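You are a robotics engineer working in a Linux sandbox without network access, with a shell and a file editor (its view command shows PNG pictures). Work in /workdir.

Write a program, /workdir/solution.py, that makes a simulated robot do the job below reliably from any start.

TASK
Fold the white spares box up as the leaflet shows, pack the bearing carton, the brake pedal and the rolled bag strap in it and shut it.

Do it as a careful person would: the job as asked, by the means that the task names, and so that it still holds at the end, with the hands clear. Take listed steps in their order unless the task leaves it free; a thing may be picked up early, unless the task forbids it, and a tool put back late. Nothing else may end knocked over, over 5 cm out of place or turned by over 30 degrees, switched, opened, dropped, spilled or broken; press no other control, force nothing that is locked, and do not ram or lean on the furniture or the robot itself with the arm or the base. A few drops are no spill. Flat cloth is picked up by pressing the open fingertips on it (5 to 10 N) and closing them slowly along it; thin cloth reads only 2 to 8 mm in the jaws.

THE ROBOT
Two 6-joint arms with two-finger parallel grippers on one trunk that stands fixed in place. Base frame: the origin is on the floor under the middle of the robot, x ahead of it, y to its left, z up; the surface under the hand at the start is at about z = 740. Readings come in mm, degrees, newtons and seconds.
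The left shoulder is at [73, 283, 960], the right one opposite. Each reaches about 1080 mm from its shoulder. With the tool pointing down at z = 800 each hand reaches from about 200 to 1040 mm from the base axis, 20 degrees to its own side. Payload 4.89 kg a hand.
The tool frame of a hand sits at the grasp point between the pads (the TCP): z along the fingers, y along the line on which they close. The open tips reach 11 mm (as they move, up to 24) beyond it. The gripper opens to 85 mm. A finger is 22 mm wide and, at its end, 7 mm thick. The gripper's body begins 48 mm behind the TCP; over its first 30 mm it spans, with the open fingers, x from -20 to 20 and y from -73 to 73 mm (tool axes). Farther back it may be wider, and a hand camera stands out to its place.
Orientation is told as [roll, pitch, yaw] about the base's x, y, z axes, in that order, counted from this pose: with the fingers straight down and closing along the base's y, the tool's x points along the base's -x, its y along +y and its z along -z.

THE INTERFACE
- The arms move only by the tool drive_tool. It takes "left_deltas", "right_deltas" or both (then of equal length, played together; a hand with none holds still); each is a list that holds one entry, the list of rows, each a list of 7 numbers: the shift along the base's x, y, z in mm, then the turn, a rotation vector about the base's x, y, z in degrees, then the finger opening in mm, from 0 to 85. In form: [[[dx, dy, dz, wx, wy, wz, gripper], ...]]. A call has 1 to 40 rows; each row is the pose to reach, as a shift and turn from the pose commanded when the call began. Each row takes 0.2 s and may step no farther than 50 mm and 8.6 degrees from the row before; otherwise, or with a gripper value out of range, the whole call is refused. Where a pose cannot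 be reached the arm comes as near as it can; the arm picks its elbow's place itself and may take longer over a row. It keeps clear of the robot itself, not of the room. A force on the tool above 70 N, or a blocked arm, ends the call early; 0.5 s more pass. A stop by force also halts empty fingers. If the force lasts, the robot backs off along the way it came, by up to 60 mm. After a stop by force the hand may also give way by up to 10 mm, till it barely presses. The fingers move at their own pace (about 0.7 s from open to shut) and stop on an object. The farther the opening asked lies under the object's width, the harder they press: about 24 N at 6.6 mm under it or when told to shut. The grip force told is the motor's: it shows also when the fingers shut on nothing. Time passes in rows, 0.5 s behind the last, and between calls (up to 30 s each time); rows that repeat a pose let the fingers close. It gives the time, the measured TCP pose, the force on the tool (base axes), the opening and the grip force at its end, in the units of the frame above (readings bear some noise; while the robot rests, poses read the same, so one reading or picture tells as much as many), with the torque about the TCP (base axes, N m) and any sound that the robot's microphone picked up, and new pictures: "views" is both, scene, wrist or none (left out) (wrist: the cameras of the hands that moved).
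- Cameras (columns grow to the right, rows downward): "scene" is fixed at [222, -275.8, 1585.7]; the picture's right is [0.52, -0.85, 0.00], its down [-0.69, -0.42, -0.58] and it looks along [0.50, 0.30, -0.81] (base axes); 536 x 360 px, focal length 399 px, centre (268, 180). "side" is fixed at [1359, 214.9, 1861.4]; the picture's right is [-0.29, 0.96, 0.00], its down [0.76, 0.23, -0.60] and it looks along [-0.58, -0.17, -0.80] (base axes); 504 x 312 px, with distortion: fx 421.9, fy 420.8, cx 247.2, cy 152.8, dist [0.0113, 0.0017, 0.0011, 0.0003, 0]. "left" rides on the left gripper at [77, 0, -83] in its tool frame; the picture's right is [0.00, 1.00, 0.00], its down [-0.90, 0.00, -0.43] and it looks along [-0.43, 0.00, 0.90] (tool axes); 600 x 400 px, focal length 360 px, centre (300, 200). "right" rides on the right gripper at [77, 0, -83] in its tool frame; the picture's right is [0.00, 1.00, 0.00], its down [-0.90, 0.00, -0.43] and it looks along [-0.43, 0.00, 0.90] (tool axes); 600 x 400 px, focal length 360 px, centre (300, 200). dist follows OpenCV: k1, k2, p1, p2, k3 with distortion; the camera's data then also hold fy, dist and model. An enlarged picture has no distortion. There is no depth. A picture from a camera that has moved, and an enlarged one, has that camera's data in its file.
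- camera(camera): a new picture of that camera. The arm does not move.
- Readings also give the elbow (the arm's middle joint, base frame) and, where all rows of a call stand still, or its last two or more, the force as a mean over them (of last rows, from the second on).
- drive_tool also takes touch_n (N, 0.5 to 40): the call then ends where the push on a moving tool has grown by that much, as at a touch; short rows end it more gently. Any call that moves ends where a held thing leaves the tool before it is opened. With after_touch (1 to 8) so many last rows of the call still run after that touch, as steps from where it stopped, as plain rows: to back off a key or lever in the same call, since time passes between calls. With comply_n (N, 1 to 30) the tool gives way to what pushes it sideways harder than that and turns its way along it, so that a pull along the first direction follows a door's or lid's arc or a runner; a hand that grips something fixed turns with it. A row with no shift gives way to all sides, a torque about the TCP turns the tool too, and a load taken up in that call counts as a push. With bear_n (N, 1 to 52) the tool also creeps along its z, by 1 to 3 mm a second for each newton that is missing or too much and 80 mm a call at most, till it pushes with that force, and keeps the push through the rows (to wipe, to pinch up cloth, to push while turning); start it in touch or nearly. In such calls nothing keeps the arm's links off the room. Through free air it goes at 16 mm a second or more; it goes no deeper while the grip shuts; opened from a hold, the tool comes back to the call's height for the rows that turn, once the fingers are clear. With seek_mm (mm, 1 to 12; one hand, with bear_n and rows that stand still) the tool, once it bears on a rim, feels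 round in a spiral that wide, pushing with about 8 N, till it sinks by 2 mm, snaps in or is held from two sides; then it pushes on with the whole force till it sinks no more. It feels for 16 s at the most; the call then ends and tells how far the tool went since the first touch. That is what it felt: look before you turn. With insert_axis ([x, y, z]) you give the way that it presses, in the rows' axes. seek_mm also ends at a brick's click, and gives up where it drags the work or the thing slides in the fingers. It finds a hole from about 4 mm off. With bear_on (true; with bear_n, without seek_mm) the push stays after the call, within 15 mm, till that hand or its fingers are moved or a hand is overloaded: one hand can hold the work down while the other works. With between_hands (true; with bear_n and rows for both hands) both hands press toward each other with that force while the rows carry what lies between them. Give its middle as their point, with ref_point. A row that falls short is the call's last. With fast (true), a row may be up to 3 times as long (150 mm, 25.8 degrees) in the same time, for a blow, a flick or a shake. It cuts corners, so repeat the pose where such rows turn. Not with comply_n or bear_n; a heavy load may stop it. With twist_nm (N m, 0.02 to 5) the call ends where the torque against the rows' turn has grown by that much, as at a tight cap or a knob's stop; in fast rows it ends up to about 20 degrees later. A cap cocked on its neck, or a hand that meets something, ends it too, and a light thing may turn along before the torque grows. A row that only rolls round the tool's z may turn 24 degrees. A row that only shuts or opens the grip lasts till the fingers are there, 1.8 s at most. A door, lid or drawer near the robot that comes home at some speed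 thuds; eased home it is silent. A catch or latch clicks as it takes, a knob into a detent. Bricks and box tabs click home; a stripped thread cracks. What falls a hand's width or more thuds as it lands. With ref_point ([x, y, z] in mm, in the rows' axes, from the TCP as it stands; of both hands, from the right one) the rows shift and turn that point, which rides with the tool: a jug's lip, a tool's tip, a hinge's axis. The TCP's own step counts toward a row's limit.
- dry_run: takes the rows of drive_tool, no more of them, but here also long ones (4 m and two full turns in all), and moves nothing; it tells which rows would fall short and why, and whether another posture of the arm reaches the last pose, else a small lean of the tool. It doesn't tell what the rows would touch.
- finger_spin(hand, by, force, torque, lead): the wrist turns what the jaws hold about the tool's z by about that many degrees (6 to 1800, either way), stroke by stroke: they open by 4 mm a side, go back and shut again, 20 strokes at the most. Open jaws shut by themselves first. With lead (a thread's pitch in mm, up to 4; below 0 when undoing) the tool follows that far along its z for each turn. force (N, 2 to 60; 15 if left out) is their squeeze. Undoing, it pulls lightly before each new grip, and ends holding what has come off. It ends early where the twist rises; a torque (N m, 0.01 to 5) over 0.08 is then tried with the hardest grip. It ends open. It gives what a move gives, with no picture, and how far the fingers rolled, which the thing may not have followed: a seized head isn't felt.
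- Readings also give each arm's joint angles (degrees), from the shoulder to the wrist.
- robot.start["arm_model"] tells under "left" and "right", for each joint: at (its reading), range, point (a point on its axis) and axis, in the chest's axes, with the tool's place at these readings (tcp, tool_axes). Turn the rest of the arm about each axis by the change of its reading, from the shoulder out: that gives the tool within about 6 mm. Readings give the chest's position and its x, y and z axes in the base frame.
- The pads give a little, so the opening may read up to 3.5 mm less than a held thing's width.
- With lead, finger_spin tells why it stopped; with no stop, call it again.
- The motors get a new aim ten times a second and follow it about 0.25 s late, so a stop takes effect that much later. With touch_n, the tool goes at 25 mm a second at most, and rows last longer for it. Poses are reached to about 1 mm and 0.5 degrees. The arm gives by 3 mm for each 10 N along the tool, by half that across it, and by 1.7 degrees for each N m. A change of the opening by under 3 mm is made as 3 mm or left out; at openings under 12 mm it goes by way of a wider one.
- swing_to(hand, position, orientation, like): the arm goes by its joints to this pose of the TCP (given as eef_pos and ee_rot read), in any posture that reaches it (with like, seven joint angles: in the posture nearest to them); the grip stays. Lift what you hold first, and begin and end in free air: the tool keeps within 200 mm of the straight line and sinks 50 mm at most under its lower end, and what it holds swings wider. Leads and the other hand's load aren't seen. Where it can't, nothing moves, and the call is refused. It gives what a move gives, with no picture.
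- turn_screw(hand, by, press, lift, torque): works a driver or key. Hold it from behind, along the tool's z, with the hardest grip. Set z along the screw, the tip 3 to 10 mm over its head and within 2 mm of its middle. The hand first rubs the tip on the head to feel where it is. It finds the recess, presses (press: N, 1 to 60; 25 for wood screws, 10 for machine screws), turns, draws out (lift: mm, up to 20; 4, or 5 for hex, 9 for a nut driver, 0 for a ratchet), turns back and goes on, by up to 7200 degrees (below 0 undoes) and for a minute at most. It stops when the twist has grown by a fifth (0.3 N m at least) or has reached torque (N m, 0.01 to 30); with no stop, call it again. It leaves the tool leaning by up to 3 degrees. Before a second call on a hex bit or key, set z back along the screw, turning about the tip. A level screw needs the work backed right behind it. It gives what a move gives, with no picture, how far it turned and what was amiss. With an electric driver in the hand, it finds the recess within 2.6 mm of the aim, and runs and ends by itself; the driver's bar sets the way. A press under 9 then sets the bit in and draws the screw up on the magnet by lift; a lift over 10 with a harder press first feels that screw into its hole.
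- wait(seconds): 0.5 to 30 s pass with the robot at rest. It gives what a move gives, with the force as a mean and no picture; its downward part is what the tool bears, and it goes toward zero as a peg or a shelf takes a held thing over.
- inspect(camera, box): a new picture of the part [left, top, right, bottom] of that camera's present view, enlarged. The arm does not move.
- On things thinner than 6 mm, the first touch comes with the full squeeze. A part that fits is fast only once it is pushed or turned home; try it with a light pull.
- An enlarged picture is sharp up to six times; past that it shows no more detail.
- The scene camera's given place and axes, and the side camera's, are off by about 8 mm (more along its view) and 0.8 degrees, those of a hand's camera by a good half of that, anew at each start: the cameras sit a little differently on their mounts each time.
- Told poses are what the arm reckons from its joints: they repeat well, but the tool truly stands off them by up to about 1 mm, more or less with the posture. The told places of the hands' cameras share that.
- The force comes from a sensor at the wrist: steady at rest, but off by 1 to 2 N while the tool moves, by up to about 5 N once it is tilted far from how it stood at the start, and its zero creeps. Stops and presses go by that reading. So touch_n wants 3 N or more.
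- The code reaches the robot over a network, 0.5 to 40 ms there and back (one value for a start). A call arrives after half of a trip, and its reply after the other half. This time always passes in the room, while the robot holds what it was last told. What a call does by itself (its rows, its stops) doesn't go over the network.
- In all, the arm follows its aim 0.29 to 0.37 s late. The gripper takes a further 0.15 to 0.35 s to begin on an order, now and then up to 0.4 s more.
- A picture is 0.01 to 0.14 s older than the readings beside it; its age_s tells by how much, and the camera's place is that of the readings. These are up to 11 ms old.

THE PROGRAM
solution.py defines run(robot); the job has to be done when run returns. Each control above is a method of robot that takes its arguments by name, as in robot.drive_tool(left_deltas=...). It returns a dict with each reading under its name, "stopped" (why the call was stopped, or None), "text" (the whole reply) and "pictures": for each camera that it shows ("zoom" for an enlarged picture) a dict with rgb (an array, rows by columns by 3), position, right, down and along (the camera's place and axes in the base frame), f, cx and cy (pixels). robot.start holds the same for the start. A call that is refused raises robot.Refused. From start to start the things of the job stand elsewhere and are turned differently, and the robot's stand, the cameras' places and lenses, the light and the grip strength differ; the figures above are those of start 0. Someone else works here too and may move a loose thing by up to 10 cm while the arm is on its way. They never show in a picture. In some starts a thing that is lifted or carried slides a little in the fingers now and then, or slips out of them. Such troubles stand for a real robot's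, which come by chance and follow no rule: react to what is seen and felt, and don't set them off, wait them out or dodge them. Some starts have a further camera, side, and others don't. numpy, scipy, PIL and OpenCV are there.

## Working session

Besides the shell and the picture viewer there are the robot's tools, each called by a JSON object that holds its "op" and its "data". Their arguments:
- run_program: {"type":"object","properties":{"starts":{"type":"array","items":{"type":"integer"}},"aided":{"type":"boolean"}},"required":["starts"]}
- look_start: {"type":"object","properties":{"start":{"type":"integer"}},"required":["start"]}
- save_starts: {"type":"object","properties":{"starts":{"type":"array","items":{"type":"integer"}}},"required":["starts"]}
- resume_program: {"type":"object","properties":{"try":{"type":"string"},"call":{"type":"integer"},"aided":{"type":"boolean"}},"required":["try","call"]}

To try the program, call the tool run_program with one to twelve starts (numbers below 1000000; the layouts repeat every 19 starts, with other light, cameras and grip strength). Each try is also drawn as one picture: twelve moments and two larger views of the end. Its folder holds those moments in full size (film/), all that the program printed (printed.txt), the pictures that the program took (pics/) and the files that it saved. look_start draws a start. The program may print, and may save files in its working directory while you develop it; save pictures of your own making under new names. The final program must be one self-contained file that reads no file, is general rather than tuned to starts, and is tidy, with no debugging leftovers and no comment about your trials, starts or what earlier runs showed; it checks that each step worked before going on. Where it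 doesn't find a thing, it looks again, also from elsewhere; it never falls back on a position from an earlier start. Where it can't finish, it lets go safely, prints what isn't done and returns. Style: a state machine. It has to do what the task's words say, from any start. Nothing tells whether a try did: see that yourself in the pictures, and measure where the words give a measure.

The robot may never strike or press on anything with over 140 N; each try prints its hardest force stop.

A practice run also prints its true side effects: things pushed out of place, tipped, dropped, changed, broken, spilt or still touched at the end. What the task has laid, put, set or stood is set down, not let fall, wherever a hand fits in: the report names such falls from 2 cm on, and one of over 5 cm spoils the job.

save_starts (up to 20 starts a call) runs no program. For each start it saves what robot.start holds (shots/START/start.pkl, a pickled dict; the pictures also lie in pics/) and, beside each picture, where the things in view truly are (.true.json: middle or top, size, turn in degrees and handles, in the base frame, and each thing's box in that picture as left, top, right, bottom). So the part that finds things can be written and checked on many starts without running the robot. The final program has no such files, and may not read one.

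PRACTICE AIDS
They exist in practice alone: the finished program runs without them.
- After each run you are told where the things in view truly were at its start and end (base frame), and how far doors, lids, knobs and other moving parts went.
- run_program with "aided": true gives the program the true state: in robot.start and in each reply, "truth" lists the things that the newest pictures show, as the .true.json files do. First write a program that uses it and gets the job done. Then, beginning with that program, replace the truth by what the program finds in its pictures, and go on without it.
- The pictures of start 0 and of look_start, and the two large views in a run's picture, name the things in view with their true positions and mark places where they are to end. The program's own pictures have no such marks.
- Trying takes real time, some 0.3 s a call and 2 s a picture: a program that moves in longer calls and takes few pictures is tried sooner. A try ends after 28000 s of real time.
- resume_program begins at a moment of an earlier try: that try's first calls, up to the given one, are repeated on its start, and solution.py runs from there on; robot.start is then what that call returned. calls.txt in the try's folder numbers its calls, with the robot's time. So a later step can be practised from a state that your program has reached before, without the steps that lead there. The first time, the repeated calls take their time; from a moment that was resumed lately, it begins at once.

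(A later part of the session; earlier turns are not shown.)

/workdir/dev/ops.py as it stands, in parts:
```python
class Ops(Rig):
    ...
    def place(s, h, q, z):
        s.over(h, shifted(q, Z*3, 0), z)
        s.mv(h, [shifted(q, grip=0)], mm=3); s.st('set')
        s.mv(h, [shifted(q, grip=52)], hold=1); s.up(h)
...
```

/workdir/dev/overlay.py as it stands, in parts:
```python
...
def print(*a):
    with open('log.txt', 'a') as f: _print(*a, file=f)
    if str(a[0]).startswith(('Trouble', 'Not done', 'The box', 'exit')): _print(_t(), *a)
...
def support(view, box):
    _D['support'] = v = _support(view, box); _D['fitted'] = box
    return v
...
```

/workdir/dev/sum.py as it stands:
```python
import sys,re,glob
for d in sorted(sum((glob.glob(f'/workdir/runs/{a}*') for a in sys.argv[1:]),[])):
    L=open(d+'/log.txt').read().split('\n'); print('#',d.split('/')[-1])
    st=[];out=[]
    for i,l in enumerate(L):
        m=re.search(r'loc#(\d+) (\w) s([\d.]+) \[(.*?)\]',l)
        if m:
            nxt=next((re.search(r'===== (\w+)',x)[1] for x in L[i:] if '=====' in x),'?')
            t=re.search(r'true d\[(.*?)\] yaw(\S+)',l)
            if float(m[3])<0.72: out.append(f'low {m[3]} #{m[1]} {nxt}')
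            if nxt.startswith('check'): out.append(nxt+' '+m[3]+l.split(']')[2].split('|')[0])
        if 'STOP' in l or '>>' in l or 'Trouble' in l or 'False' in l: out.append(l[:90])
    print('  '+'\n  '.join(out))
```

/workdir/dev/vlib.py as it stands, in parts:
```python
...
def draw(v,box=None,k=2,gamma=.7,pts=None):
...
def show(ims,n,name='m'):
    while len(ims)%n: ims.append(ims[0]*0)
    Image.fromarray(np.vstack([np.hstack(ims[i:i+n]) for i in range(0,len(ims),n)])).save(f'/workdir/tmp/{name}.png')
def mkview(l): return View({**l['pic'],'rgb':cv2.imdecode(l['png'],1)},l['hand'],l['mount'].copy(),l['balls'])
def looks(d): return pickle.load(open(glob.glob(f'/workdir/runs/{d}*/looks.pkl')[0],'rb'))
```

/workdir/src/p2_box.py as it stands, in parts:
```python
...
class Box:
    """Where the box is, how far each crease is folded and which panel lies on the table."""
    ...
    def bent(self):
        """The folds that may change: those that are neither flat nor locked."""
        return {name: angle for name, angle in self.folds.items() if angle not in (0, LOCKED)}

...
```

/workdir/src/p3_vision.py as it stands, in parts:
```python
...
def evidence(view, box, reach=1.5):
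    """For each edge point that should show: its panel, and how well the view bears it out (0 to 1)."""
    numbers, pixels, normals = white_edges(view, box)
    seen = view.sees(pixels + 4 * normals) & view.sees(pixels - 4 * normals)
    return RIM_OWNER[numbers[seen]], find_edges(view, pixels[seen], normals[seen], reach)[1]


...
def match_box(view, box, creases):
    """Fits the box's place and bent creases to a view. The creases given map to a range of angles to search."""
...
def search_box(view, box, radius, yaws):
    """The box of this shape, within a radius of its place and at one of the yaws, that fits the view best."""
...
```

{"op": "run_program", "data": {"starts": [12,22,20,24,19,21], "aided": true}}

```text
start 12: the program ran to its end; ended at 1054 s after 449 calls; force stops 0; side effects: none; picture: runs/044_start12/film.png
truly, at the start (base frame, mm): white spares box middle [554.0, 215.0, 742.0], turned -146.0 degrees; bearing carton middle [559.0, -105.0, 749.0], turned -72.0 degrees; white spares box inside top [555.0, 214.0, 743.0], turned -146.0 degrees; brake pedal middle [457.0, -93.0, 748.0], turned 117.0 degrees; rolled bag strap middle [855.0, 65.0, 749.0], turned -36.0 degrees; box leaflet middle [902.0, -187.0, 873.0], turned -145.0 degrees; white spares box lid flap middle [695.0, 5.0, 742.0], turned to -0.0 degrees (shut 90.0, open 0.0); white spares box left side middle [649.0, 279.0, 742.0], turned to -0.0 degrees (shut 90.0, open 0.0); white spares box left front ear middle [598.0, 355.0, 742.0], turned to -0.0 degrees (shut 90.0, open 0.0); white spares box right lid wing middle [566.0, 11.0, 741.0], turned to 0.0 degrees (shut 90.0, open 0.0); white spares box left back ear middle [698.0, 205.0, 742.0],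 turned to 0.0 degrees (shut 90.0, open 0.0); white spares box lid middle [651.0, 71.0, 741.0], turned to 0.1 degrees (shut 90.0, open 0.0); white spares box front wall middle [505.0, 289.0, 742.0], turned to -0.1 degrees (shut 90.0, open 0.0); white spares box wall top middle [490.0, 311.0, 742.0], turned to 0.0 degrees (shut 90.0, open 0.0); white spares box inner wall middle [476.0, 332.0, 741.0], turned to 0.0 degrees (shut 90.0, open 0.0); white spares box right back ear middle [509.0, 78.0, 742.0], turned to 0.0 degrees (shut 90.0, open 0.0)
truly, at the end (base frame, mm): white spares box middle [518.0, 67.0, 741.0], turned -55.0 degrees; bearing carton middle [551.0, 28.0, 752.0], turned -145.0 degrees; white spares box inside top [520.0, 68.0, 743.0], turned -55.0 degrees; brake pedal middle [523.0, 68.0, 751.0], turned 36.0 degrees; rolled bag strap middle [494.0, 111.0, 752.0], turned -32.0 degrees; white spares box left lid wing middle [474.0, 139.0, 770.0], turned to 97.9 degrees (shut 90.0, open 0.0); white spares box left back ear middle [533.0, 157.0, 764.0], turned to 89.4 degrees (shut 90.0, open 0.0); white spares box left side middle [466.0, 142.0, 764.0], turned to 90.1 degrees (shut 90.0, open 0.0); white spares box left front ear middle [430.0, 82.0, 764.0], turned to 89.6 degrees (shut 90.0, open 0.0); white spares box back wall middle [574.0, 105.0, 764.0], turned to 87.2 degrees (shut 90.0, open 0.0); white spares box lid middle [524.0, 71.0, 787.0], turned to 92.6 degrees (shut 90.0, open 0.0)
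truly, parts that move: white spares box lid flap turns from 90 (shut) to 0 (open) degrees: -0 at the start, -0 to 102.6 on the way, 86.9 at the end; white spares box left side turns from 90 (shut) to 0 (open) degrees: -0 at the start, -0 to 158 on the way, 90.1 at the end; white spares box left front ear turns from 90 (shut) to 0 (open) degrees: -0 at the start, -69.9 to 154 on the way, 89.6 at the end; white spares box right lid wing turns from 90 (shut) to 0 (open) degrees: 0 at the start, 0 to 163.4 on the way, 97.4 at the end; white spares box left back ear turns from 90 (shut) to 0 (open) degrees: 0 at the start, -69.9 to 155 on the way, 89.4 at the end; white spares box lid turns from 90 (shut) to 0 (open) degrees: 0.1 at the start, -0.1 to 92.6 on the way, 92.6 at the end; white spares box front wall turns from 90 (shut) to 0 (open) degrees: -0.1 at the start, -0.1 to 90.7 on the way, 89.3 at the end; white spares box wall top turns from 90 (shut) to 0 (open) degrees: 0 at the start, -0.1 to 98.3 on the way, 89.1 at the end
[243 570] Trouble while folding the back wall: the rolled bag strap is not in the fingers.
[449 1054] The box is folded, packed and shut.

start 22: the program ran to its end; ended at 1009 s after 415 calls; force stops 0; side effects: none; picture: runs/044_start22/film.png
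truly, at the start (base frame, mm): white spares box middle [567.0, 6.0, 741.0], turned -114.0 degrees; bearing carton middle [497.0, -271.0, 749.0], turned 175.0 degrees; white spares box inside top [569.0, 5.0, 743.0], turned -114.0 degrees; brake pedal middle [427.0, -191.0, 748.0], turned -164.0 degrees; rolled bag strap middle [717.0, 233.0, 749.0], turned -168.0 degrees; box leaflet middle [808.0, -327.0, 873.0], turned -127.0 degrees; white spares box left side middle [613.0, 110.0, 741.0], turned to 0.0 degrees (shut 90.0, open 0.0); white spares box left back ear middle [694.0, 74.0, 741.0], turned to 0.0 degrees (shut 90.0, open 0.0); white spares box right lid wing middle [687.0, -160.0, 741.0], turned to 0.0 degrees (shut 90.0, open 0.0); white spares box right back ear middle [603.0, -134.0, 741.0], turned to 0.0 degrees (shut 90.0, open 0.0); white spares box left front ear middle [529.0, 147.0, 741.0], turned to -0.0 degrees (shut 90.0, open 0.0); white spares box left lid wing middle [770.0, 30.0, 741.0], turned to 0.0 degrees (shut 90.0, open 0.0); white spares box right side middle [521.0, -99.0, 741.0], turned to 0.0 degrees (shut 90.0, open 0.0); white spares box back wall middle [649.0, -30.0, 741.0], turned to -0.0 degrees (shut 90.0, open 0.0); white spares box lid middle [726.0, -64.0, 741.0], turned to -0.0 degrees (shut 90.0, open 0.0); white spares box front wall middle [485.0, 42.0, 741.0], turned to -0.0 degrees (shut 90.0, open 0.0)
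truly, at the end (base frame, mm): white spares box middle [542.0, 9.0, 741.0], turned -55.0 degrees; bearing carton middle [576.0, -28.0, 752.0], turned -145.0 degrees; white spares box inside top [543.0, 10.0, 743.0], turned -55.0 degrees; rolled bag strap middle [517.0, 55.0, 752.0], turned -163.0 degrees; white spares box right front ear middle [527.0, -79.0, 764.0], turned to 89.6 degrees (shut 90.0, open 0.0); white spares box left side middle [489.0, 84.0, 764.0], turned to 89.7 degrees (shut 90.0, open 0.0); white spares box left lid wing middle [496.0, 80.0, 770.0], turned to 98.7 degrees (shut 90.0, open 0.0); white spares box left back ear middle [556.0, 100.0, 764.0], turned to 89.4 degrees (shut 90.0, open 0.0); box leaflet middle [808.0, -327.0, 873.0], turned -127.0 degrees; white spares box wall top middle [490.0, -28.0, 787.0], turned to 83.4 degrees (shut 90.0, open 0.0)
truly, parts that move: white spares box left side turns from 90 (shut) to 0 (open) degrees: 0 at the start, 0 to 156.8 on the way, 89.7 at the end; white spares box left back ear turns from 90 (shut) to 0 (open) degrees: 0 at the start, -66.3 to 153.8 on the way, 89.4 at the end; white spares box right lid wing turns from 90 (shut) to 0 (open) degrees: 0 at the start, 0 to 166.9 on the way, 99.6 at the end; white spares box right back ear turns from 90 (shut) to 0 (open) degrees: 0 at the start, -69.9 to 150.4 on the way, 89.4 at the end; white spares box left front ear turns from 90 (shut) to 0 (open) degrees: -0 at the start, -66.4 to 155.8 on the way, 89.6 at the end; white spares box left lid wing turns from 90 (shut) to 0 (open) degrees: 0 at the start, 0 to 165 on the way, 98.7 at the end; white spares box right side turns from 90 (shut) to 0 (open) degrees: 0 at the start, 0 to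 158 on the way, 89.1 at the end; white spares box back wall turns from 90 (shut) to 0 (open) degrees: -0 at the start, -0.9 to 90.6 on the way, 87.9 at the end
[415 1009] The box is folded, packed and shut.

start 20: the program ran to its end; ended at 1011 s after 424 calls; force stops 0; side effects: none; picture: runs/044_start20/film.png
truly, at the start (base frame, mm): white spares box middle [728.0, 69.0, 741.0], turned -124.0 degrees; bearing carton middle [509.0, -62.0, 749.0], turned -163.0 degrees; white spares box inside top [730.0, 68.0, 743.0], turned -124.0 degrees; brake pedal middle [621.0, -195.0, 748.0], turned 21.0 degrees; rolled bag strap middle [897.0, 262.0, 749.0], turned 11.0 degrees; white spares box inner wall middle [611.0, 147.0, 741.0], turned to 0.0 degrees (shut 90.0, open 0.0); white spares box wall top middle [633.0, 133.0, 741.0], turned to -0.0 degrees (shut 90.0, open 0.0); white spares box front wall middle [654.0, 119.0, 741.0], turned to -0.0 degrees (shut 90.0, open 0.0); white spares box right side middle [665.0, -26.0, 741.0], turned to 0.0 degrees (shut 90.0, open 0.0); white spares box left front ear middle [715.0, 215.0, 741.0], turned to -0.0 degrees (shut 90.0, open 0.0); white spares box right front ear middle [589.0, 25.0, 741.0], turned to -0.0 degrees (shut 90.0, open 0.0); white spares box right back ear middle [739.0, -75.0, 741.0], turned to 0.0 degrees (shut 90.0, open 0.0); white spares box left side middle [792.0, 164.0, 741.0], turned to 0.0 degrees (shut 90.0, open 0.0); white spares box right lid wing middle [817.0, -115.0, 741.0], turned to 0.0 degrees (shut 90.0, open 0.0)
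truly, at the end (base frame, mm): white spares box middle [567.0, -13.0, 741.0], turned -55.0 degrees; bearing carton middle [602.0, -52.0, 752.0], turned -145.0 degrees; white spares box inside top [568.0, -12.0, 743.0], turned -55.0 degrees; brake pedal middle [572.0, -11.0, 751.0], turned 34.0 degrees; rolled bag strap middle [543.0, 31.0, 752.0], turned 16.0 degrees; white spares box right front ear middle [551.0, -101.0, 764.0], turned to 89.6 degrees (shut 90.0, open 0.0); white spares box wall top middle [515.0, -49.0, 787.0], turned to 88.8 degrees (shut 90.0, open 0.0); white spares box front wall middle [512.0, -51.0, 764.0], turned to 89.3 degrees (shut 90.0, open 0.0); white spares box inner wall middle [518.0, -47.0, 765.0], turned to 90.3 degrees (shut 90.0, open 0.0); white spares box lid flap middle [522.0, -45.0, 769.0], turned to 86.8 degrees (shut 90.0, open 0.0); white spares box right side middle [620.0, -88.0, 764.0], turned to 89.2 degrees (shut 90.0, open 0.0); white spares box left side middle [514.0, 62.0, 764.0], turned to 90.2 degrees (shut 90.0, open 0.0); white spares box left lid wing middle [522.0, 59.0, 770.0], turned to 98.9 degrees (shut 90.0, open 0.0)
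truly, parts that move: white spares box inner wall turns from 90 (shut) to 0 (open) degrees: 0 at the start, -0.4 to 108.8 on the way, 90.3 at the end; white spares box wall top turns from 90 (shut) to 0 (open) degrees: -0 at the start, -0 to 98.2 on the way, 88.8 at the end; white spares box front wall turns from 90 (shut) to 0 (open) degrees: -0 at the start, -0 to 90.6 on the way, 89.3 at the end; white spares box right side turns from 90 (shut) to 0 (open) degrees: 0 at the start, 0 to 157.7 on the way, 89.2 at the end; white spares box left front ear turns from 90 (shut) to 0 (open) degrees: -0 at the start, -68.1 to 151.1 on the way, 89.6 at the end; white spares box right front ear turns from 90 (shut) to 0 (open) degrees: -0 at the start, -69.1 to 154.1 on the way, 89.6 at the end; white spares box right back ear turns from 90 (shut) to 0 (open) degrees: 0 at the start, -69.1 to 153.5 on the way, 89.3 at the end; white spares box left side turns from 90 (shut) to 0 (open) degrees: 0 at the start, 0 to 157.4 on the way, 90.2 at the end
[424 1011] The box is folded, packed and shut.

start 24: the program ran to its end; ended at 1002 s after 415 calls; force stops 0; side effects: none; picture: runs/044_start24/film.png
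truly, at the start (base frame, mm): white spares box middle [597.0, 135.0, 742.0], turned -41.0 degrees; bearing carton middle [718.0, -36.0, 749.0], turned 81.0 degrees; white spares box inside top [598.0, 136.0, 743.0], turned -41.0 degrees; brake pedal middle [602.0, -117.0, 748.0], turned 123.0 degrees; rolled bag strap middle [786.0, 32.0, 749.0], turned -47.0 degrees; white spares box left back ear middle [569.0, 276.0, 742.0], turned to 0.0 degrees (shut 90.0, open 0.0); white spares box back wall middle [655.0, 202.0, 742.0], turned to -0.0 degrees (shut 90.0, open 0.0); white spares box left lid wing middle [635.0, 335.0, 742.0], turned to 0.0 degrees (shut 90.0, open 0.0); white spares box lid middle [711.0, 265.0, 742.0], turned to 0.1 degrees (shut 90.0, open 0.0); white spares box left side middle [511.0, 210.0, 742.0], turned to -0.0 degrees (shut 90.0, open 0.0); white spares box lid flap middle [763.0, 325.0, 742.0], turned to -0.0 degrees (shut 90.0, open 0.0); white spares box right back ear middle [741.0, 126.0, 742.0], turned to 0.0 degrees (shut 90.0, open 0.0); white spares box right lid wing middle [791.0, 199.0, 742.0], turned to 0.0 degrees (shut 90.0, open 0.0); white spares box front wall middle [538.0, 68.0, 742.0], turned to -0.1 degrees (shut 90.0, open 0.0); white spares box left front ear middle [450.0, 141.0, 742.0], turned to -0.0 degrees (shut 90.0, open 0.0); white spares box right side middle [683.0, 59.0, 742.0], turned to -0.0 degrees (shut 90.0, open 0.0)
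truly, at the end (base frame, mm): white spares box middle [530.0, 138.0, 741.0], turned -54.0 degrees; bearing carton middle [563.0, 102.0, 752.0], turned 36.0 degrees; white spares box inside top [531.0, 139.0, 743.0], turned -54.0 degrees; brake pedal middle [533.0, 141.0, 751.0], turned 36.0 degrees; rolled bag strap middle [505.0, 183.0, 752.0], turned -41.0 degrees; white spares box left lid wing middle [484.0, 210.0, 771.0], turned to 98.0 degrees (shut 90.0, open 0.0); white spares box left side middle [476.0, 213.0, 764.0], turned to 89.7 degrees (shut 90.0, open 0.0); white spares box left back ear middle [543.0, 229.0, 764.0], turned to 89.4 degrees (shut 90.0, open 0.0); white spares box left front ear middle [442.0, 152.0, 764.0], turned to 89.6 degrees (shut 90.0, open 0.0); white spares box lid middle [536.0, 143.0, 787.0], turned to 92.2 degrees (shut 90.0, open 0.0); white spares box back wall middle [585.0, 178.0, 764.0], turned to 87.2 degrees (shut 90.0, open 0.0); white spares box wall top middle [479.0, 101.0, 787.0], turned to 85.3 degrees (shut 90.0, open 0.0); white spares box lid flap middle [485.0, 106.0, 770.0], turned to 87.2 degrees (shut 90.0, open 0.0); white spares box inner wall middle [482.0, 103.0, 765.0], turned to 93.8 degrees (shut 90.0, open 0.0); white spares box front wall middle [476.0, 99.0, 764.0], turned to 89.4 degrees (shut 90.0, open 0.0); white spares box right back ear middle [620.0, 122.0, 764.0], turned to 89.3 degrees (shut 90.0, open 0.0)
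truly, parts that move: white spares box left back ear turns from 90 (shut) to 0 (open) degrees: 0 at the start, -68.1 to 153.1 on the way, 89.4 at the end; white spares box back wall turns from 90 (shut) to 0 (open) degrees: -0 at the start, -0.6 to 90.6 on the way, 87.2 at the end; white spares box left lid wing turns from 90 (shut) to 0 (open) degrees: 0 at the start, 0 to 164.6 on the way, 98 at the end; white spares box lid turns from 90 (shut) to 0 (open) degrees: 0.1 at the start, -0.1 to 92.2 on the way, 92.2 at the end; white spares box left side turns from 90 (shut) to 0 (open) degrees: -0 at the start, -0 to 157.4 on the way, 89.7 at the end; white spares box lid flap turns from 90 (shut) to 0 (open) degrees: -0 at the start, -0 to 101.4 on the way, 87.2 at the end; white spares box right back ear turns from 90 (shut) to 0 (open) degrees: 0 at the start, -68.5 to 153.3 on the way, 89.3 at the end; white spares box right lid wing turns from 90 (shut) to 0 (open) degrees: 0 at the start, 0 to 165.6 on the way, 98.5 at the end
[415 1002] The box is folded, packed and shut.

start 19: the program ran to its end; ended at 1049 s after 447 calls; force stops 0; side effects: none; picture: runs/044_start19/film.png
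truly, at the start (base frame, mm): white spares box middle [601.0, 30.0, 742.0], turned 24.0 degrees; bearing carton middle [615.0, -209.0, 749.0], turned -30.0 degrees; white spares box inside top [600.0, 31.0, 743.0], turned 24.0 degrees; brake pedal middle [387.0, -59.0, 748.0], turned -125.0 degrees; rolled bag strap middle [832.0, 202.0, 749.0], turned -61.0 degrees; white spares box right lid wing middle [622.0, 233.0, 742.0], turned to 0.0 degrees (shut 90.0, open 0.0); white spares box right back ear middle [667.0, 157.0, 742.0], turned to 0.0 degrees (shut 90.0, open 0.0); box leaflet middle [899.0, -247.0, 873.0], turned -117.0 degrees; white spares box lid middle [529.0, 187.0, 742.0], turned to 0.1 degrees (shut 90.0, open 0.0); white spares box right side middle [704.0, 77.0, 742.0], turned to -0.0 degrees (shut 90.0, open 0.0); white spares box back wall middle [564.0, 111.0, 742.0], turned to -0.1 degrees (shut 90.0, open 0.0); white spares box lid flap middle [496.0, 260.0, 742.0], turned to -0.0 degrees (shut 90.0, open 0.0); white spares box inner wall middle [659.0, -98.0, 742.0], turned to 0.0 degrees (shut 90.0, open 0.0); white spares box left front ear middle [535.0, -101.0, 742.0], turned to -0.0 degrees (shut 90.0, open 0.0); white spares box wall top middle [648.0, -75.0, 742.0], turned to 0.0 degrees (shut 90.0, open 0.0); white spares box front wall middle [638.0, -52.0, 742.0], turned to -0.1 degrees (shut 90.0, open 0.0)
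truly, at the end (base frame, mm): white spares box middle [538.0, 1.0, 741.0], turned -55.0 degrees; bearing carton middle [572.0, -38.0, 752.0], turned 35.0 degrees; white spares box inside top [540.0, 2.0, 743.0], turned -55.0 degrees; brake pedal middle [544.0, 2.0, 751.0], turned -145.0 degrees; rolled bag strap middle [515.0, 44.0, 752.0], turned -56.0 degrees; white spares box right front ear middle [523.0, -87.0, 764.0], turned to 89.6 degrees (shut 90.0, open 0.0); white spares box left lid wing middle [493.0, 72.0, 771.0], turned to 98.2 degrees (shut 90.0, open 0.0); white spares box left side middle [486.0, 75.0, 764.0], turned to 90.2 degrees (shut 90.0, open 0.0); white spares box left back ear middle [552.0, 91.0, 764.0], turned to 89.4 degrees (shut 90.0, open 0.0); white spares box wall top middle [486.0, -36.0, 787.0], turned to 88.7 degrees (shut 90.0, open 0.0); white spares box right side middle [591.0, -74.0, 764.0], turned to 89.3 degrees (shut 90.0, open 0.0); white spares box right lid wing middle [591.0, -66.0, 771.0], turned to 97.8 degrees (shut 90.0, open 0.0); white spares box front wall middle [484.0, -38.0, 764.0], turned to 89.3 degrees (shut 90.0, open 0.0)
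truly, parts that move: white spares box right lid wing turns from 90 (shut) to 0 (open) degrees: 0 at the start, 0 to 164.3 on the way, 97.8 at the end; white spares box right back ear turns from 90 (shut) to 0 (open) degrees: 0 at the start, -63.2 to 154.7 on the way, 89.3 at the end; white spares box lid turns from 90 (shut) to 0 (open) degrees: 0.1 at the start, -0.1 to 92 on the way, 92 at the end; white spares box right side turns from 90 (shut) to 0 (open) degrees: -0 at the start, -0 to 155.9 on the way, 89.3 at the end; white spares box back wall turns from 90 (shut) to 0 (open) degrees: -0.1 at the start, -0.6 to 90.6 on the way, 87.1 at the end; white spares box lid flap turns from 90 (shut) to 0 (open) degrees: -0 at the start, -0 to 102.2 on the way, 87.3 at the end; white spares box inner wall turns from 90 (shut) to 0 (open) degrees: 0 at the start, -1 to 109.3 on the way, 90.4 at the end; white spares box left front ear turns from 90 (shut) to 0 (open) degrees: -0 at the start, -68.1 to 153.8 on the way, 89.6 at the end
[49 85] Trouble while folding the sides: the brake pedal is not in the fingers.
[447 1049] The box is folded, packed and shut.

start 21: the program ran to its end; ended at 1588 s after 831 calls; force stops 0; side effects: none; picture: runs/044_start21/film.png
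truly, at the start (base frame, mm): white spares box middle [805.0, -86.0, 742.0], turned 10.0 degrees; bearing carton middle [666.0, -288.0, 749.0], turned 99.0 degrees; white spares box inside top [804.0, -84.0, 743.0], turned 10.0 degrees; brake pedal middle [589.0, -80.0, 748.0], turned 30.0 degrees; rolled bag strap middle [998.0, 41.0, 749.0], turned -83.0 degrees; white spares box left lid wing middle [672.0, 69.0, 742.0], turned to 0.0 degrees (shut 90.0, open 0.0); white spares box lid flap middle [761.0, 163.0, 742.0], turned to -0.0 degrees (shut 90.0, open 0.0); white spares box lid middle [775.0, 85.0, 742.0], turned to 0.1 degrees (shut 90.0, open 0.0); white spares box left back ear middle [677.0, -18.0, 742.0], turned to 0.0 degrees (shut 90.0, open 0.0); white spares box back wall middle [789.0, 2.0, 742.0], turned to -0.0 degrees (shut 90.0, open 0.0); white spares box left front ear middle [708.0, -196.0, 742.0], turned to -0.0 degrees (shut 90.0, open 0.0); white spares box right lid wing middle [876.0, 105.0, 742.0], turned to 0.0 degrees (shut 90.0, open 0.0); white spares box left side middle [692.0, -106.0, 742.0], turned to -0.0 degrees (shut 90.0, open 0.0); white spares box right back ear middle [902.0, 21.0, 742.0], turned to 0.0 degrees (shut 90.0, open 0.0); white spares box inner wall middle [829.0, -225.0, 742.0], turned to 0.0 degrees (shut 90.0, open 0.0); white spares box wall top middle [825.0, -200.0, 742.0], turned to 0.0 degrees (shut 90.0, open 0.0)
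truly, at the end (base frame, mm): white spares box middle [574.0, -48.0, 741.0], turned -55.0 degrees; bearing carton middle [596.0, -76.0, 752.0], turned 34.0 degrees; white spares box inside top [575.0, -47.0, 743.0], turned -55.0 degrees; brake pedal middle [567.0, -35.0, 751.0], turned 33.0 degrees; rolled bag strap middle [821.0, -244.0, 749.0], turned -106.0 degrees; white spares box wall top middle [522.0, -84.0, 787.0], turned to 87.5 degrees (shut 90.0, open 0.0); white spares box lid flap middle [729.0, 60.0, 874.0], turned to 50.9 degrees (shut 90.0, open 0.0); white spares box inner wall middle [525.0, -81.0, 765.0], turned to 91.6 degrees (shut 90.0, open 0.0); white spares box front wall middle [519.0, -86.0, 764.0], turned to 89.3 degrees (shut 90.0, open 0.0); white spares box right lid wing middle [733.0, -40.0, 828.0], turned to 99.5 degrees (shut 90.0, open 0.0); white spares box left lid wing middle [637.0, 99.0, 828.0], turned to 98.8 degrees (shut 90.0, open 0.0); white spares box lid middle [693.0, 35.0, 814.0], turned to -0.0 degrees (shut 90.0, open 0.0); white spares box right front ear middle [558.0, -136.0, 764.0], turned to 89.6 degrees (shut 90.0, open 0.0); white spares box left front ear middle [486.0, -32.0, 764.0], turned to 89.6 degrees (shut 90.0, open 0.0); white spares box right side middle [626.0, -123.0, 764.0], turned to 89.0 degrees (shut 90.0, open 0.0); white spares box left side middle [522.0, 28.0, 764.0], turned to 90.2 degrees (shut 90.0, open 0.0)
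truly, parts that move: white spares box left lid wing turns from 90 (shut) to 0 (open) degrees: 0 at the start, 0 to 164.6 on the way, 98.8 at the end; white spares box lid flap turns from 90 (shut) to 0 (open) degrees: -0 at the start, -0 to 100.7 on the way, 50.9 at the end; white spares box lid turns from 90 (shut) to 0 (open) degrees: 0.1 at the start, -0.1 to 0.4 on the way, -0 at the end; white spares box left back ear turns from 90 (shut) to 0 (open) degrees: 0 at the start, -64.1 to 154.2 on the way, 86.4 at the end; white spares box back wall turns from 90 (shut) to 0 (open) degrees: -0 at the start, -0.5 to 45.7 on the way, 42.8 at the end; white spares box left front ear turns from 90 (shut) to 0 (open) degrees: -0 at the start, -64.2 to 151.5 on the way, 89.6 at the end; white spares box right lid wing turns from 90 (shut) to 0 (open) degrees: 0 at the start, 0 to 165.6 on the way, 99.5 at the end; white spares box left side turns from 90 (shut) to 0 (open) degrees: -0 at the start, -0 to 156.2 on the way, 90.2 at the end
[363 865] Trouble while packing the spares: the brake pedal is not in the fingers.
[423 972] Trouble while packing the spares: the box is not as expected.
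[559 1192] Trouble while packing the spares: the rolled bag strap is not in the box.
[695 1389] Trouble while packing the spares: the rolled bag strap is not in the box.
[831 1588] Trouble while packing the spares: the rolled bag strap is not in the box.
[831 1588] Not done: packing the spares and all that follows.
```

```bash
cd /workdir && python3 dev/sum.py 044; echo; grep -n "" runs/044_start21/log.txt | cut -c1-200 | sed -n '/stand_up ->/,$p' | head -70
```

```text
# 044_start12
  check_front 0.96 fw90 
  Trouble while folding the back wall: the rolled bag strap is not in the fingers.
  [431 1000] STOP stopped in row 4 (right hand): the held thing left the tool; the commanded
  check_shut 0.97 bw87 li93 
# 044_start19
  Trouble while folding the sides: the brake pedal is not in the fingers.
  check_front 0.86 fw90 
  check_shut 0.96 bw87 li94 
# 044_start20
  check_front 0.96 fw90 
  low 0.69 #49 wings_and_flap
  check_shut 0.98 bw87 li94 
# 044_start21
  check_front 0.87 fw91 
  Trouble while packing the spares: the brake pedal is not in the fingers.
  [423 972] >> second look
  low 0.39 #66 recover
  Trouble while packing the spares: the box is not as expected.
  Trouble while packing the spares: the rolled bag strap is not in the box.
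  Trouble while packing the spares: the rolled bag strap is not in the box.
  Trouble while packing the spares: the rolled bag strap is not in the box.
# 044_start22
  check_front 0.88 fw90 
  [396 956] STOP stopped in row 4 (right hand): the held thing left the tool; the commanded 
  [402 966] STOP stopped in row 4 (right hand): the held thing left the tool; the commanded 
  check_shut 0.92 bw88 li93 
# 044_start24
  low 0.68 #23 second_side
  check_front 0.97 fw90 
  low 0.71 #47 wings_and_flap
  [397 949] STOP stopped in row 4 (right hand): the held thing left the tool; the commanded 
  check_shut 0.99 bw87 li93 

63:[356 849] ===== stand_up -> pack cpu1
64:[363 865] take l brake pedal [ 724. -160.  743.  216.    0.    0.] -> [579. -47. 746. 215.] now [ 724. -160.   36.] TROUBLE
65:Trouble while packing the spares: the brake pedal is not in the fingers.
66:[378 891] ===== recover -> None cpu2
67:[390 914] take r brake pedal [ 758. -221.  743.  214.    0.    0.] -> [568. -35. 746. 214.] now [568.6 -35.5  32. ] 
68:[403 939] take r bearing carton [ 689. -317.  743.  214.    0.    0.] -> [596. -76. 746. 124.] now [596.6 -76.9 -54. ] 
69:[416 963] take r rolled bag strap [ 820. -221.  743.  125.    0.    0.] -> [539.   7. 746. 124.] now [540.6   6.8 -25.9] 
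70:[423 972] >> second look
71:[423 972] loc#66 r s0.39 [ 6.4 -0.5  0.3] bw52 | true d[11.3 -3.4] yaw+0.6 fl51 fw89 iw92 lbe86 lfe90 ls90 lw99 rfe90 rw100 wt88
72:Trouble while packing the spares: the box is not as expected.
73:[437 994] ===== recover -> None cpu2
74:[449 1020] take l rolled bag strap [540.   7. 746. 124.   0.   0.] -> [ 652. -172.  743.  125.] now [ 650.8 -171.4  -25. ] 
75:[462 1039] take l rolled bag strap [ 651. -171.  743.  125.    0.    0.] -> [ 652. -196.  743.  125.] now [ 651.5 -196.3  -25. ] 
76:[475 1060] take l rolled bag strap [ 652. -196.  743.  215.    0.    0.] -> [ 628. -196.  743.  215.] now [ 627.4 -196.   -25. ] 
77:[488 1081] take l rolled bag strap [ 627. -196.  743.  125.    0.    0.] -> [ 628. -220.  743.  125.] now [ 628. -220.  -25.] 
78:[501 1102] take l rolled bag strap [ 627. -220.  743.  215.    0.    0.] -> [ 652. -220.  743.  215.] now [ 652. -220.  -25.] 
79:[514 1122] take l rolled bag strap [ 652. -220.  743.  215.    0.    0.] -> [ 652. -244.  743.  215.] now [ 652. -244.  -25.] 
80:[527 1140] take l rolled bag strap [ 652. -244.  743.  215.    0.    0.] -> [ 676. -244.  743.  215.] now [ 676.  -244.6  -25. ] 
81:[540 1166] take r rolled bag strap [ 677. -245.  743.  215.    0.    0.] -> [ 676. -268.  743.  215.] now [ 676.6 -268.6  -25. ] 
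82:[553 1184] take r rolled bag strap [ 677. -269.  743.  215.    0.    0.] -> [ 700. -268.  743.  215.] now [ 700.6 -268.6  -25. ] 
83:[557 1190] loc#89 r s0.87 [ 1.3  0.2 -0. ] bw40 | true d[-0.8 -0.7] yaw+0.3 fl51 fw89 iw92 lfe90 ls90 lw99 rfe90 rs89 rw100 wt88
84:Trouble while packing the spares: the rolled bag strap is not in the box.
85:[573 1214] ===== recover -> None cpu2
86:[585 1233] take r rolled bag strap [ 701. -269.  743.  215.    0.    0.] -> [ 724. -268.  743.  215.] now [ 724.6 -268.6  -25. ] 
87:[598 1252] take r rolled bag strap [ 725. -269.  743.  215.    0.    0.] -> [ 724. -292.  743.  215.] now [ 724.6 -292.6  -25. ] 
88:[611 1270] take r rolled bag strap [ 725. -293.  743.  215.    0.    0.] -> [ 748. -292.  743.  215.] now [ 748.  -293.2  -25. ] 
89:[624 1289] take r rolled bag strap [ 747. -293.  743.  215.    0.    0.] -> [ 772. -292.  743.  215.] now [ 773.2 -292.6  -25. ] 
90:[637 1307] take r rolled bag strap [ 774. -293.  743.  215.    0.    0.] -> [ 772. -268.  743.  215.] now [ 771.4 -268.6  -25. ] 
91:[650 1326] take r rolled bag strap [ 771. -269.  743.  215.    0.    0.] -> [ 772. -292.  743.  215.] now [ 773.2 -292.6  -25. ] 
92:[663 1345] take r rolled bag strap [ 773. -293.  743.  215.    0.    0.] -> [ 772. -268.  743.  215.] now [ 772. -268.  -25.] 
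93:[676 1364] take r rolled bag strap [ 772. -268.  743.  215.    0.    0.] -> [ 772. -244.  743.  215.] now [ 773.2 -245.2  -25. ] 
94:[689 1382] take r rolled bag strap [ 773. -245.  743.  215.    0.    0.] -> [ 796. -244.  743.  215.] now [ 797.2 -245.2  -25. ] 
95:[693 1388] loc#113 r s0.86 [ 1.6  0.2 -0. ] bw41 | true d[-0.7 -1. ] yaw+0.4 fl51 fw89 iw92 lfe90 ls90 lw99 rfe90 rs89 rw100 wt88
96:Trouble while packing the spares: the rolled bag strap is not in the box.
97:[709 1411] ===== recover -> None cpu2
98:[721 1430] take r rolled bag strap [ 797. -245.  743.  215.    0.    0.] -> [ 820. -244.  743.  215.] now [ 820.  -244.6  -25. ] 
99:[734 1450] take r rolled bag strap [ 821. -245.  743.  215.    0.    0.] -> [ 820. -268.  743.  215.] now [ 820.6 -269.2  -25. ] 
100:[747 1468] take r rolled bag strap [ 821. -269.  743.  215.    0.    0.] -> [ 796. -268.  743.  215.] now [ 796.6 -269.2  -25. ] 
101:[760 1487] take r rolled bag strap [ 797. -269.  743.  215.    0.    0.] -> [ 820. -268.  743.  215.] now [ 820.  -269.2  -25. ] 
102:[773 1506] take r rolled bag strap [ 820. -269.  743.  215.    0.    0.] -> [ 796. -268.  743.  215.] now [ 796. -268.  -25.] 
103:[786 1525] take r rolled bag strap [ 796. -268.  743.  215.    0.    0.] -> [ 796. -244.  743.  215.] now [ 797.2 -244.6  -25. ] 
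104:[799 1544] take r rolled bag strap [ 797. -245.  743.  215.    0.    0.] -> [ 820. -244.  743.  215.] now [ 821.2 -244.   -25. ] 
105:[812 1563] take r rolled bag strap [ 821. -244.  743.  215.    0.    0.] -> [ 844. -244.  743.  215.] now [ 844.  -244.6  -25. ] 
106:[825 1582] take r rolled bag strap [ 845. -245.  743.  215.    0.    0.] -> [ 820. -244.  743.  215.] now [ 820.6 -244.6  -25. ] 
107:[829 1587] loc#137 r s0.88 [ 1.6  0.2 -0. ] bw40 | true d[-0.6 -1. ] yaw+0.3 fl51 fw89 iw92 lfe90 ls90 lw99 rfe90 rs89 rw100 wt88
108:Trouble while packing the spares: the rolled bag strap is not in the box.
109:Not done: packing the spares and all that follows.
```

```bash
cd /workdir && cat dev/vlib.py dev/bench.py dev/ed.py; python3 - <<'E'
import pickle
L=pickle.load(open('/workdir/runs/044_start21/looks.pkl','rb'))
for i,l in enumerate(L[50:72],50):
    b=l['truth'].get('white spares box')
    print(i,l['call'],l['state'],l['hand'],l['box'][0].round(1),round(l['box'][1]['back wall']), b and (b['centre'],b['yaw']))
E
```

```text
import sys, pickle, time, glob
sys.path.insert(0,'/workdir/dev')
import os
for f in sorted(glob.glob('/workdir/src/p*.py')): exec(compile(open(f).read(), f, 'exec'))
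from PIL import Image
np.set_printoptions(precision=2, suppress=True, linewidth=200)
def own_pose(p):
    A=np.array([p['right'],p['down'],p['along']]).T
    C=np.array([[0,1,0],unit(vec(-.9,0,-.43)),unit(vec(-.43,0,.9))]).T
    R=A@C.T; t=np.array(p['position'])-R@vec(77,0,-83)
    up=-R[:,2]; lean=unit(up[:2])*np.degrees(np.arccos(min(1,up[2]))); x=(turn(vec(lean[1],-lean[0],0))@R)[:,0]
    return vec(*(t+TIP*R[:,2]),bearing(x),*lean,85)
def survey(s):
    P,T,T0=pickle.load(open(glob.glob(f'/workdir/runs/027_start{s}/survey.pkl')[0],'rb'))
    M={h:np.zeros(6) for h in HANDS}
    return [View(p,p['hand'],M[p['hand']],arm_balls(p['hand'],own_pose(p))) for p in P],M,T
def draw(v,box=None,k=2,gamma=.7,pts=None):
    im=(np.clip(v.rgb/max(120,np.percentile(v.rgb,99)),0,1)**gamma*255*(.6+.4*v.open[...,None])).astype(np.uint8)
    im=cv2.resize(im,None,fx=k,fy=k,interpolation=cv2.INTER_CUBIC)
    if box is not None:
        n,px,nr=white_edges(v,box); o,c=find_edges(v,px,nr,1.5); s=v.sees(px)
        for p,cc in zip(px[s],c[s]): cv2.circle(im,tuple(int(x) for x in ((p+.5)*k-.5)*16),20,(0,200,0) if cc>.5 else (255,0,0),-1,cv2.LINE_AA,4)
    if pts is not None:
        for p in v.project(pts): cv2.circle(im,tuple(int(x) for x in ((p+.5)*k-.5)*16),20,(255,255,0),-1,cv2.LINE_AA,4)
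    return im
def show(ims,n,name='m'):
    while len(ims)%n: ims.append(ims[0]*0)
    Image.fromarray(np.vstack([np.hstack(ims[i:i+n]) for i in range(0,len(ims),n)])).save(f'/workdir/tmp/{name}.png')
def mkview(l): return View({**l['pic'],'rgb':cv2.imdecode(l['png'],1)},l['hand'],l['mount'].copy(),l['balls'])
def looks(d): return pickle.load(open(glob.glob(f'/workdir/runs/{d}*/looks.pkl')[0],'rb'))
import sys; sys.path.insert(0,"/workdir/dev")
import vlib
from vlib import *
from multiprocessing import Pool
cv2.setNumThreads(1)
def one(d):
    out=[]
    for i,l in enumerate(pickle.load(open(d+'/looks.pkl','rb'))):
        if 'creases' not in l or l['state'].startswith('check'): continue
        T=l['truth']; box=Box(*l['box'])
        if 'white spares box' not in T: continue
        v=mkview(l); m=match_box(v,box,l['creases'])
        b=T['white spares box']; fr=m.frames()['base']
        e=(fr[1]-vec(*b['centre']))[:2]
        if m.lying!='base': e=e*0 if 'lid' not in T else (m.frames()['lid'][0]@vec(0,173.1,1.5)+m.frames()['lid'][1]-vec(*T['lid']['centre']))[:2]
        fe={c:m.folds[c]-T[c]['now'] for c in l['creases'] if c in T}
        out.append((d.split('/')[-1],i,l['state'],support(v,m),length(e),wrap(b['yaw']-m.place[2]),max(fe.items(),key=lambda k:abs(k[1]),default=('',0))))
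    return out
if __name__=='__main__':
    ds=sorted(sum((glob.glob(f'/workdir/runs/{a}*') for a in sys.argv[1:]),[]))
    R=sum(Pool(2).map(one,ds),[])
    s=np.array([r[3] for r in R]); e=np.array([r[4] for r in R]); y=np.abs([r[5] for r in R]); f=np.abs([r[6][1] for r in R])
    print(len(R),'support min/1/5/50',np.percentile(s,[0,1,5,50]),'err 50/95/99/max',np.percentile(e,[50,95,99,100]),'yaw',np.percentile(y,[50,95,100]),'fold',np.percentile(f,[90,99,100]))
    for r in R:
        if r[3]<.7 or r[4]>4.5 or abs(r[6][1])>9: print('  %s #%d %s s%.2f e%.1f y%.1f'%r[:6],r[6][0],round(r[6][1]))
import glob
P1,P2,P3,P4,P5,P6,P7,P8=PARTS=sorted(glob.glob('/workdir/src/p*.py'))[:8]
def _file(p,a):
    for f in [p]+PARTS:
        if a in open(f).read(): return f
    raise AssertionError(a[:80])
def sub(p,a,b,n=1):
    p=_file(p,a); s=open(p).read(); open(p,'w').write(s.replace(a,b,n))
def between(p,a,b,new):
    p=_file(p,a); s=open(p).read(); i=s.index(a); j=s.index(b,i); open(p,'w').write(s[:i]+new+s[j:])
50 328 wings_and_flap right [576.2 -48.3 -55.1] 46 ([592.0, -36.0, 789.0], -55.0)
51 342 wings_and_flap right [576.8 -47.1 -55.2] 44 ([591.0, -36.0, 789.0], -55.0)
52 347 stand_up left [576.7 -47.  -54.9] 44 ([591.0, -36.0, 789.0], -55.0)
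53 355 stand_up right [575.3 -46.4 -55.1] 44 ([574.0, -48.0, 741.0], -55.0)
54 360 pack left [575.2 -48.  -55.3] 41 ([574.0, -48.0, 741.0], -55.0)
55 369 recover left [575.2 -48.  -55.3] 41 ([574.0, -48.0, 741.0], -55.0)
56 371 recover right [575.2 -48.  -55.3] 41 ([574.0, -48.0, 741.0], -55.0)
57 374 recover left [564.1 -36.3 -55.9] 41 ([574.0, -48.0, 741.0], -55.0)
58 376 recover right [564.1 -36.3 -55.9] 41 ([574.0, -48.0, 741.0], -55.0)
59 381 pack right [564.1 -36.3 -55.9] 41 ([574.0, -48.0, 741.0], -55.0)
60 390 pack right [564.1 -36.3 -55.9] 41 ([574.0, -48.0, 741.0], -55.0)
61 394 pack right [564.1 -36.3 -55.9] 41 ([574.0, -48.0, 741.0], -55.0)
62 403 pack right [564.1 -36.3 -55.9] 41 ([574.0, -48.0, 741.0], -55.0)
63 407 pack right [564.1 -36.3 -55.9] 41 ([574.0, -48.0, 741.0], -55.0)
64 416 pack right [564.1 -36.3 -55.9] 41 ([574.0, -48.0, 741.0], -55.0)
65 420 pack right [564.1 -36.3 -55.9] 41 ([574.0, -48.0, 741.0], -55.0)
66 423 pack right [564.1 -36.3 -55.9] 41 ([574.0, -48.0, 741.0], -55.0)
67 428 recover left [564.1 -36.3 -55.9] 41 ([574.0, -48.0, 741.0], -55.0)
68 430 recover right [564.1 -36.3 -55.9] 41 ([574.0, -48.0, 741.0], -55.0)
69 433 recover left [573.7 -48.4 -55.3] 41 ([574.0, -48.0, 741.0], -55.0)
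70 435 recover right [573.7 -48.4 -55.3] 41 ([574.0, -48.0, 741.0], -55.0)
71 440 pack left [573.7 -48.4 -55.3] 41 ([574.0, -48.0, 741.0], -55.0)
```

```bash
cd /workdir && cat > tmp/a.py <<'E'
import sys; sys.path.insert(0,"/workdir/dev")
from vlib import *
L=looks('044_start21'); ims=[]
for i in (55,56):
    l=L[i]; v=mkview(l); box=Box(*l['box'])
    print('as believed', support(v,box), evidence(v,box)[1].sum())
    m=match_box(v,box,{}); print('matched',m.place,support(v,m),evidence(v,m)[1].sum())
    b=search_box(v,box,140,box.place[2]+np.arange(-48,49,4)); print('search',b.place)
    m=match_box(v,b,{n:(a-30,a+30) for n,a in b.bent().items()}); print(m.place,support(v,m),evidence(v,m)[1].sum(),m.bent())
    ims.append(draw(v,m,1.5))
show(ims,2)
E
python3 tmp/a.py
```

```text
as believed 0.585446 257.59625
matched [574.16 -48.   -55.34] 0.7162409 312.28104
search [570.18 -53.01 -55.34]
[574.15 -48.01 -55.35] 0.71962696 313.03772 {'back wall': np.float64(42.50819049617273), 'flap': np.float64(51.77194264643099), 'right back ear': np.float64(83.3139699528608), 'right wing': np.float64(102.87119949275083), 'left back ear': np.float64(84.57787974245166), 'left wing': np.float64(97.24521469680931)}
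as believed 0.6477527 305.7393
matched [574.09 -49.09 -54.98] 0.71687144 336.92957
search [561.18 -44.01 -55.34]
[564.08 -36.28 -55.93] 0.5668647 331.049 {'back wall': np.float64(45.76774576448733), 'flap': np.float64(72.26610786748877), 'right back ear': np.float64(92.07147651018937), 'right wing': np.float64(71.56186377988408), 'left back ear': np.float64(98.25995580785992), 'left wing': np.float64(124.32734128304735)}
```

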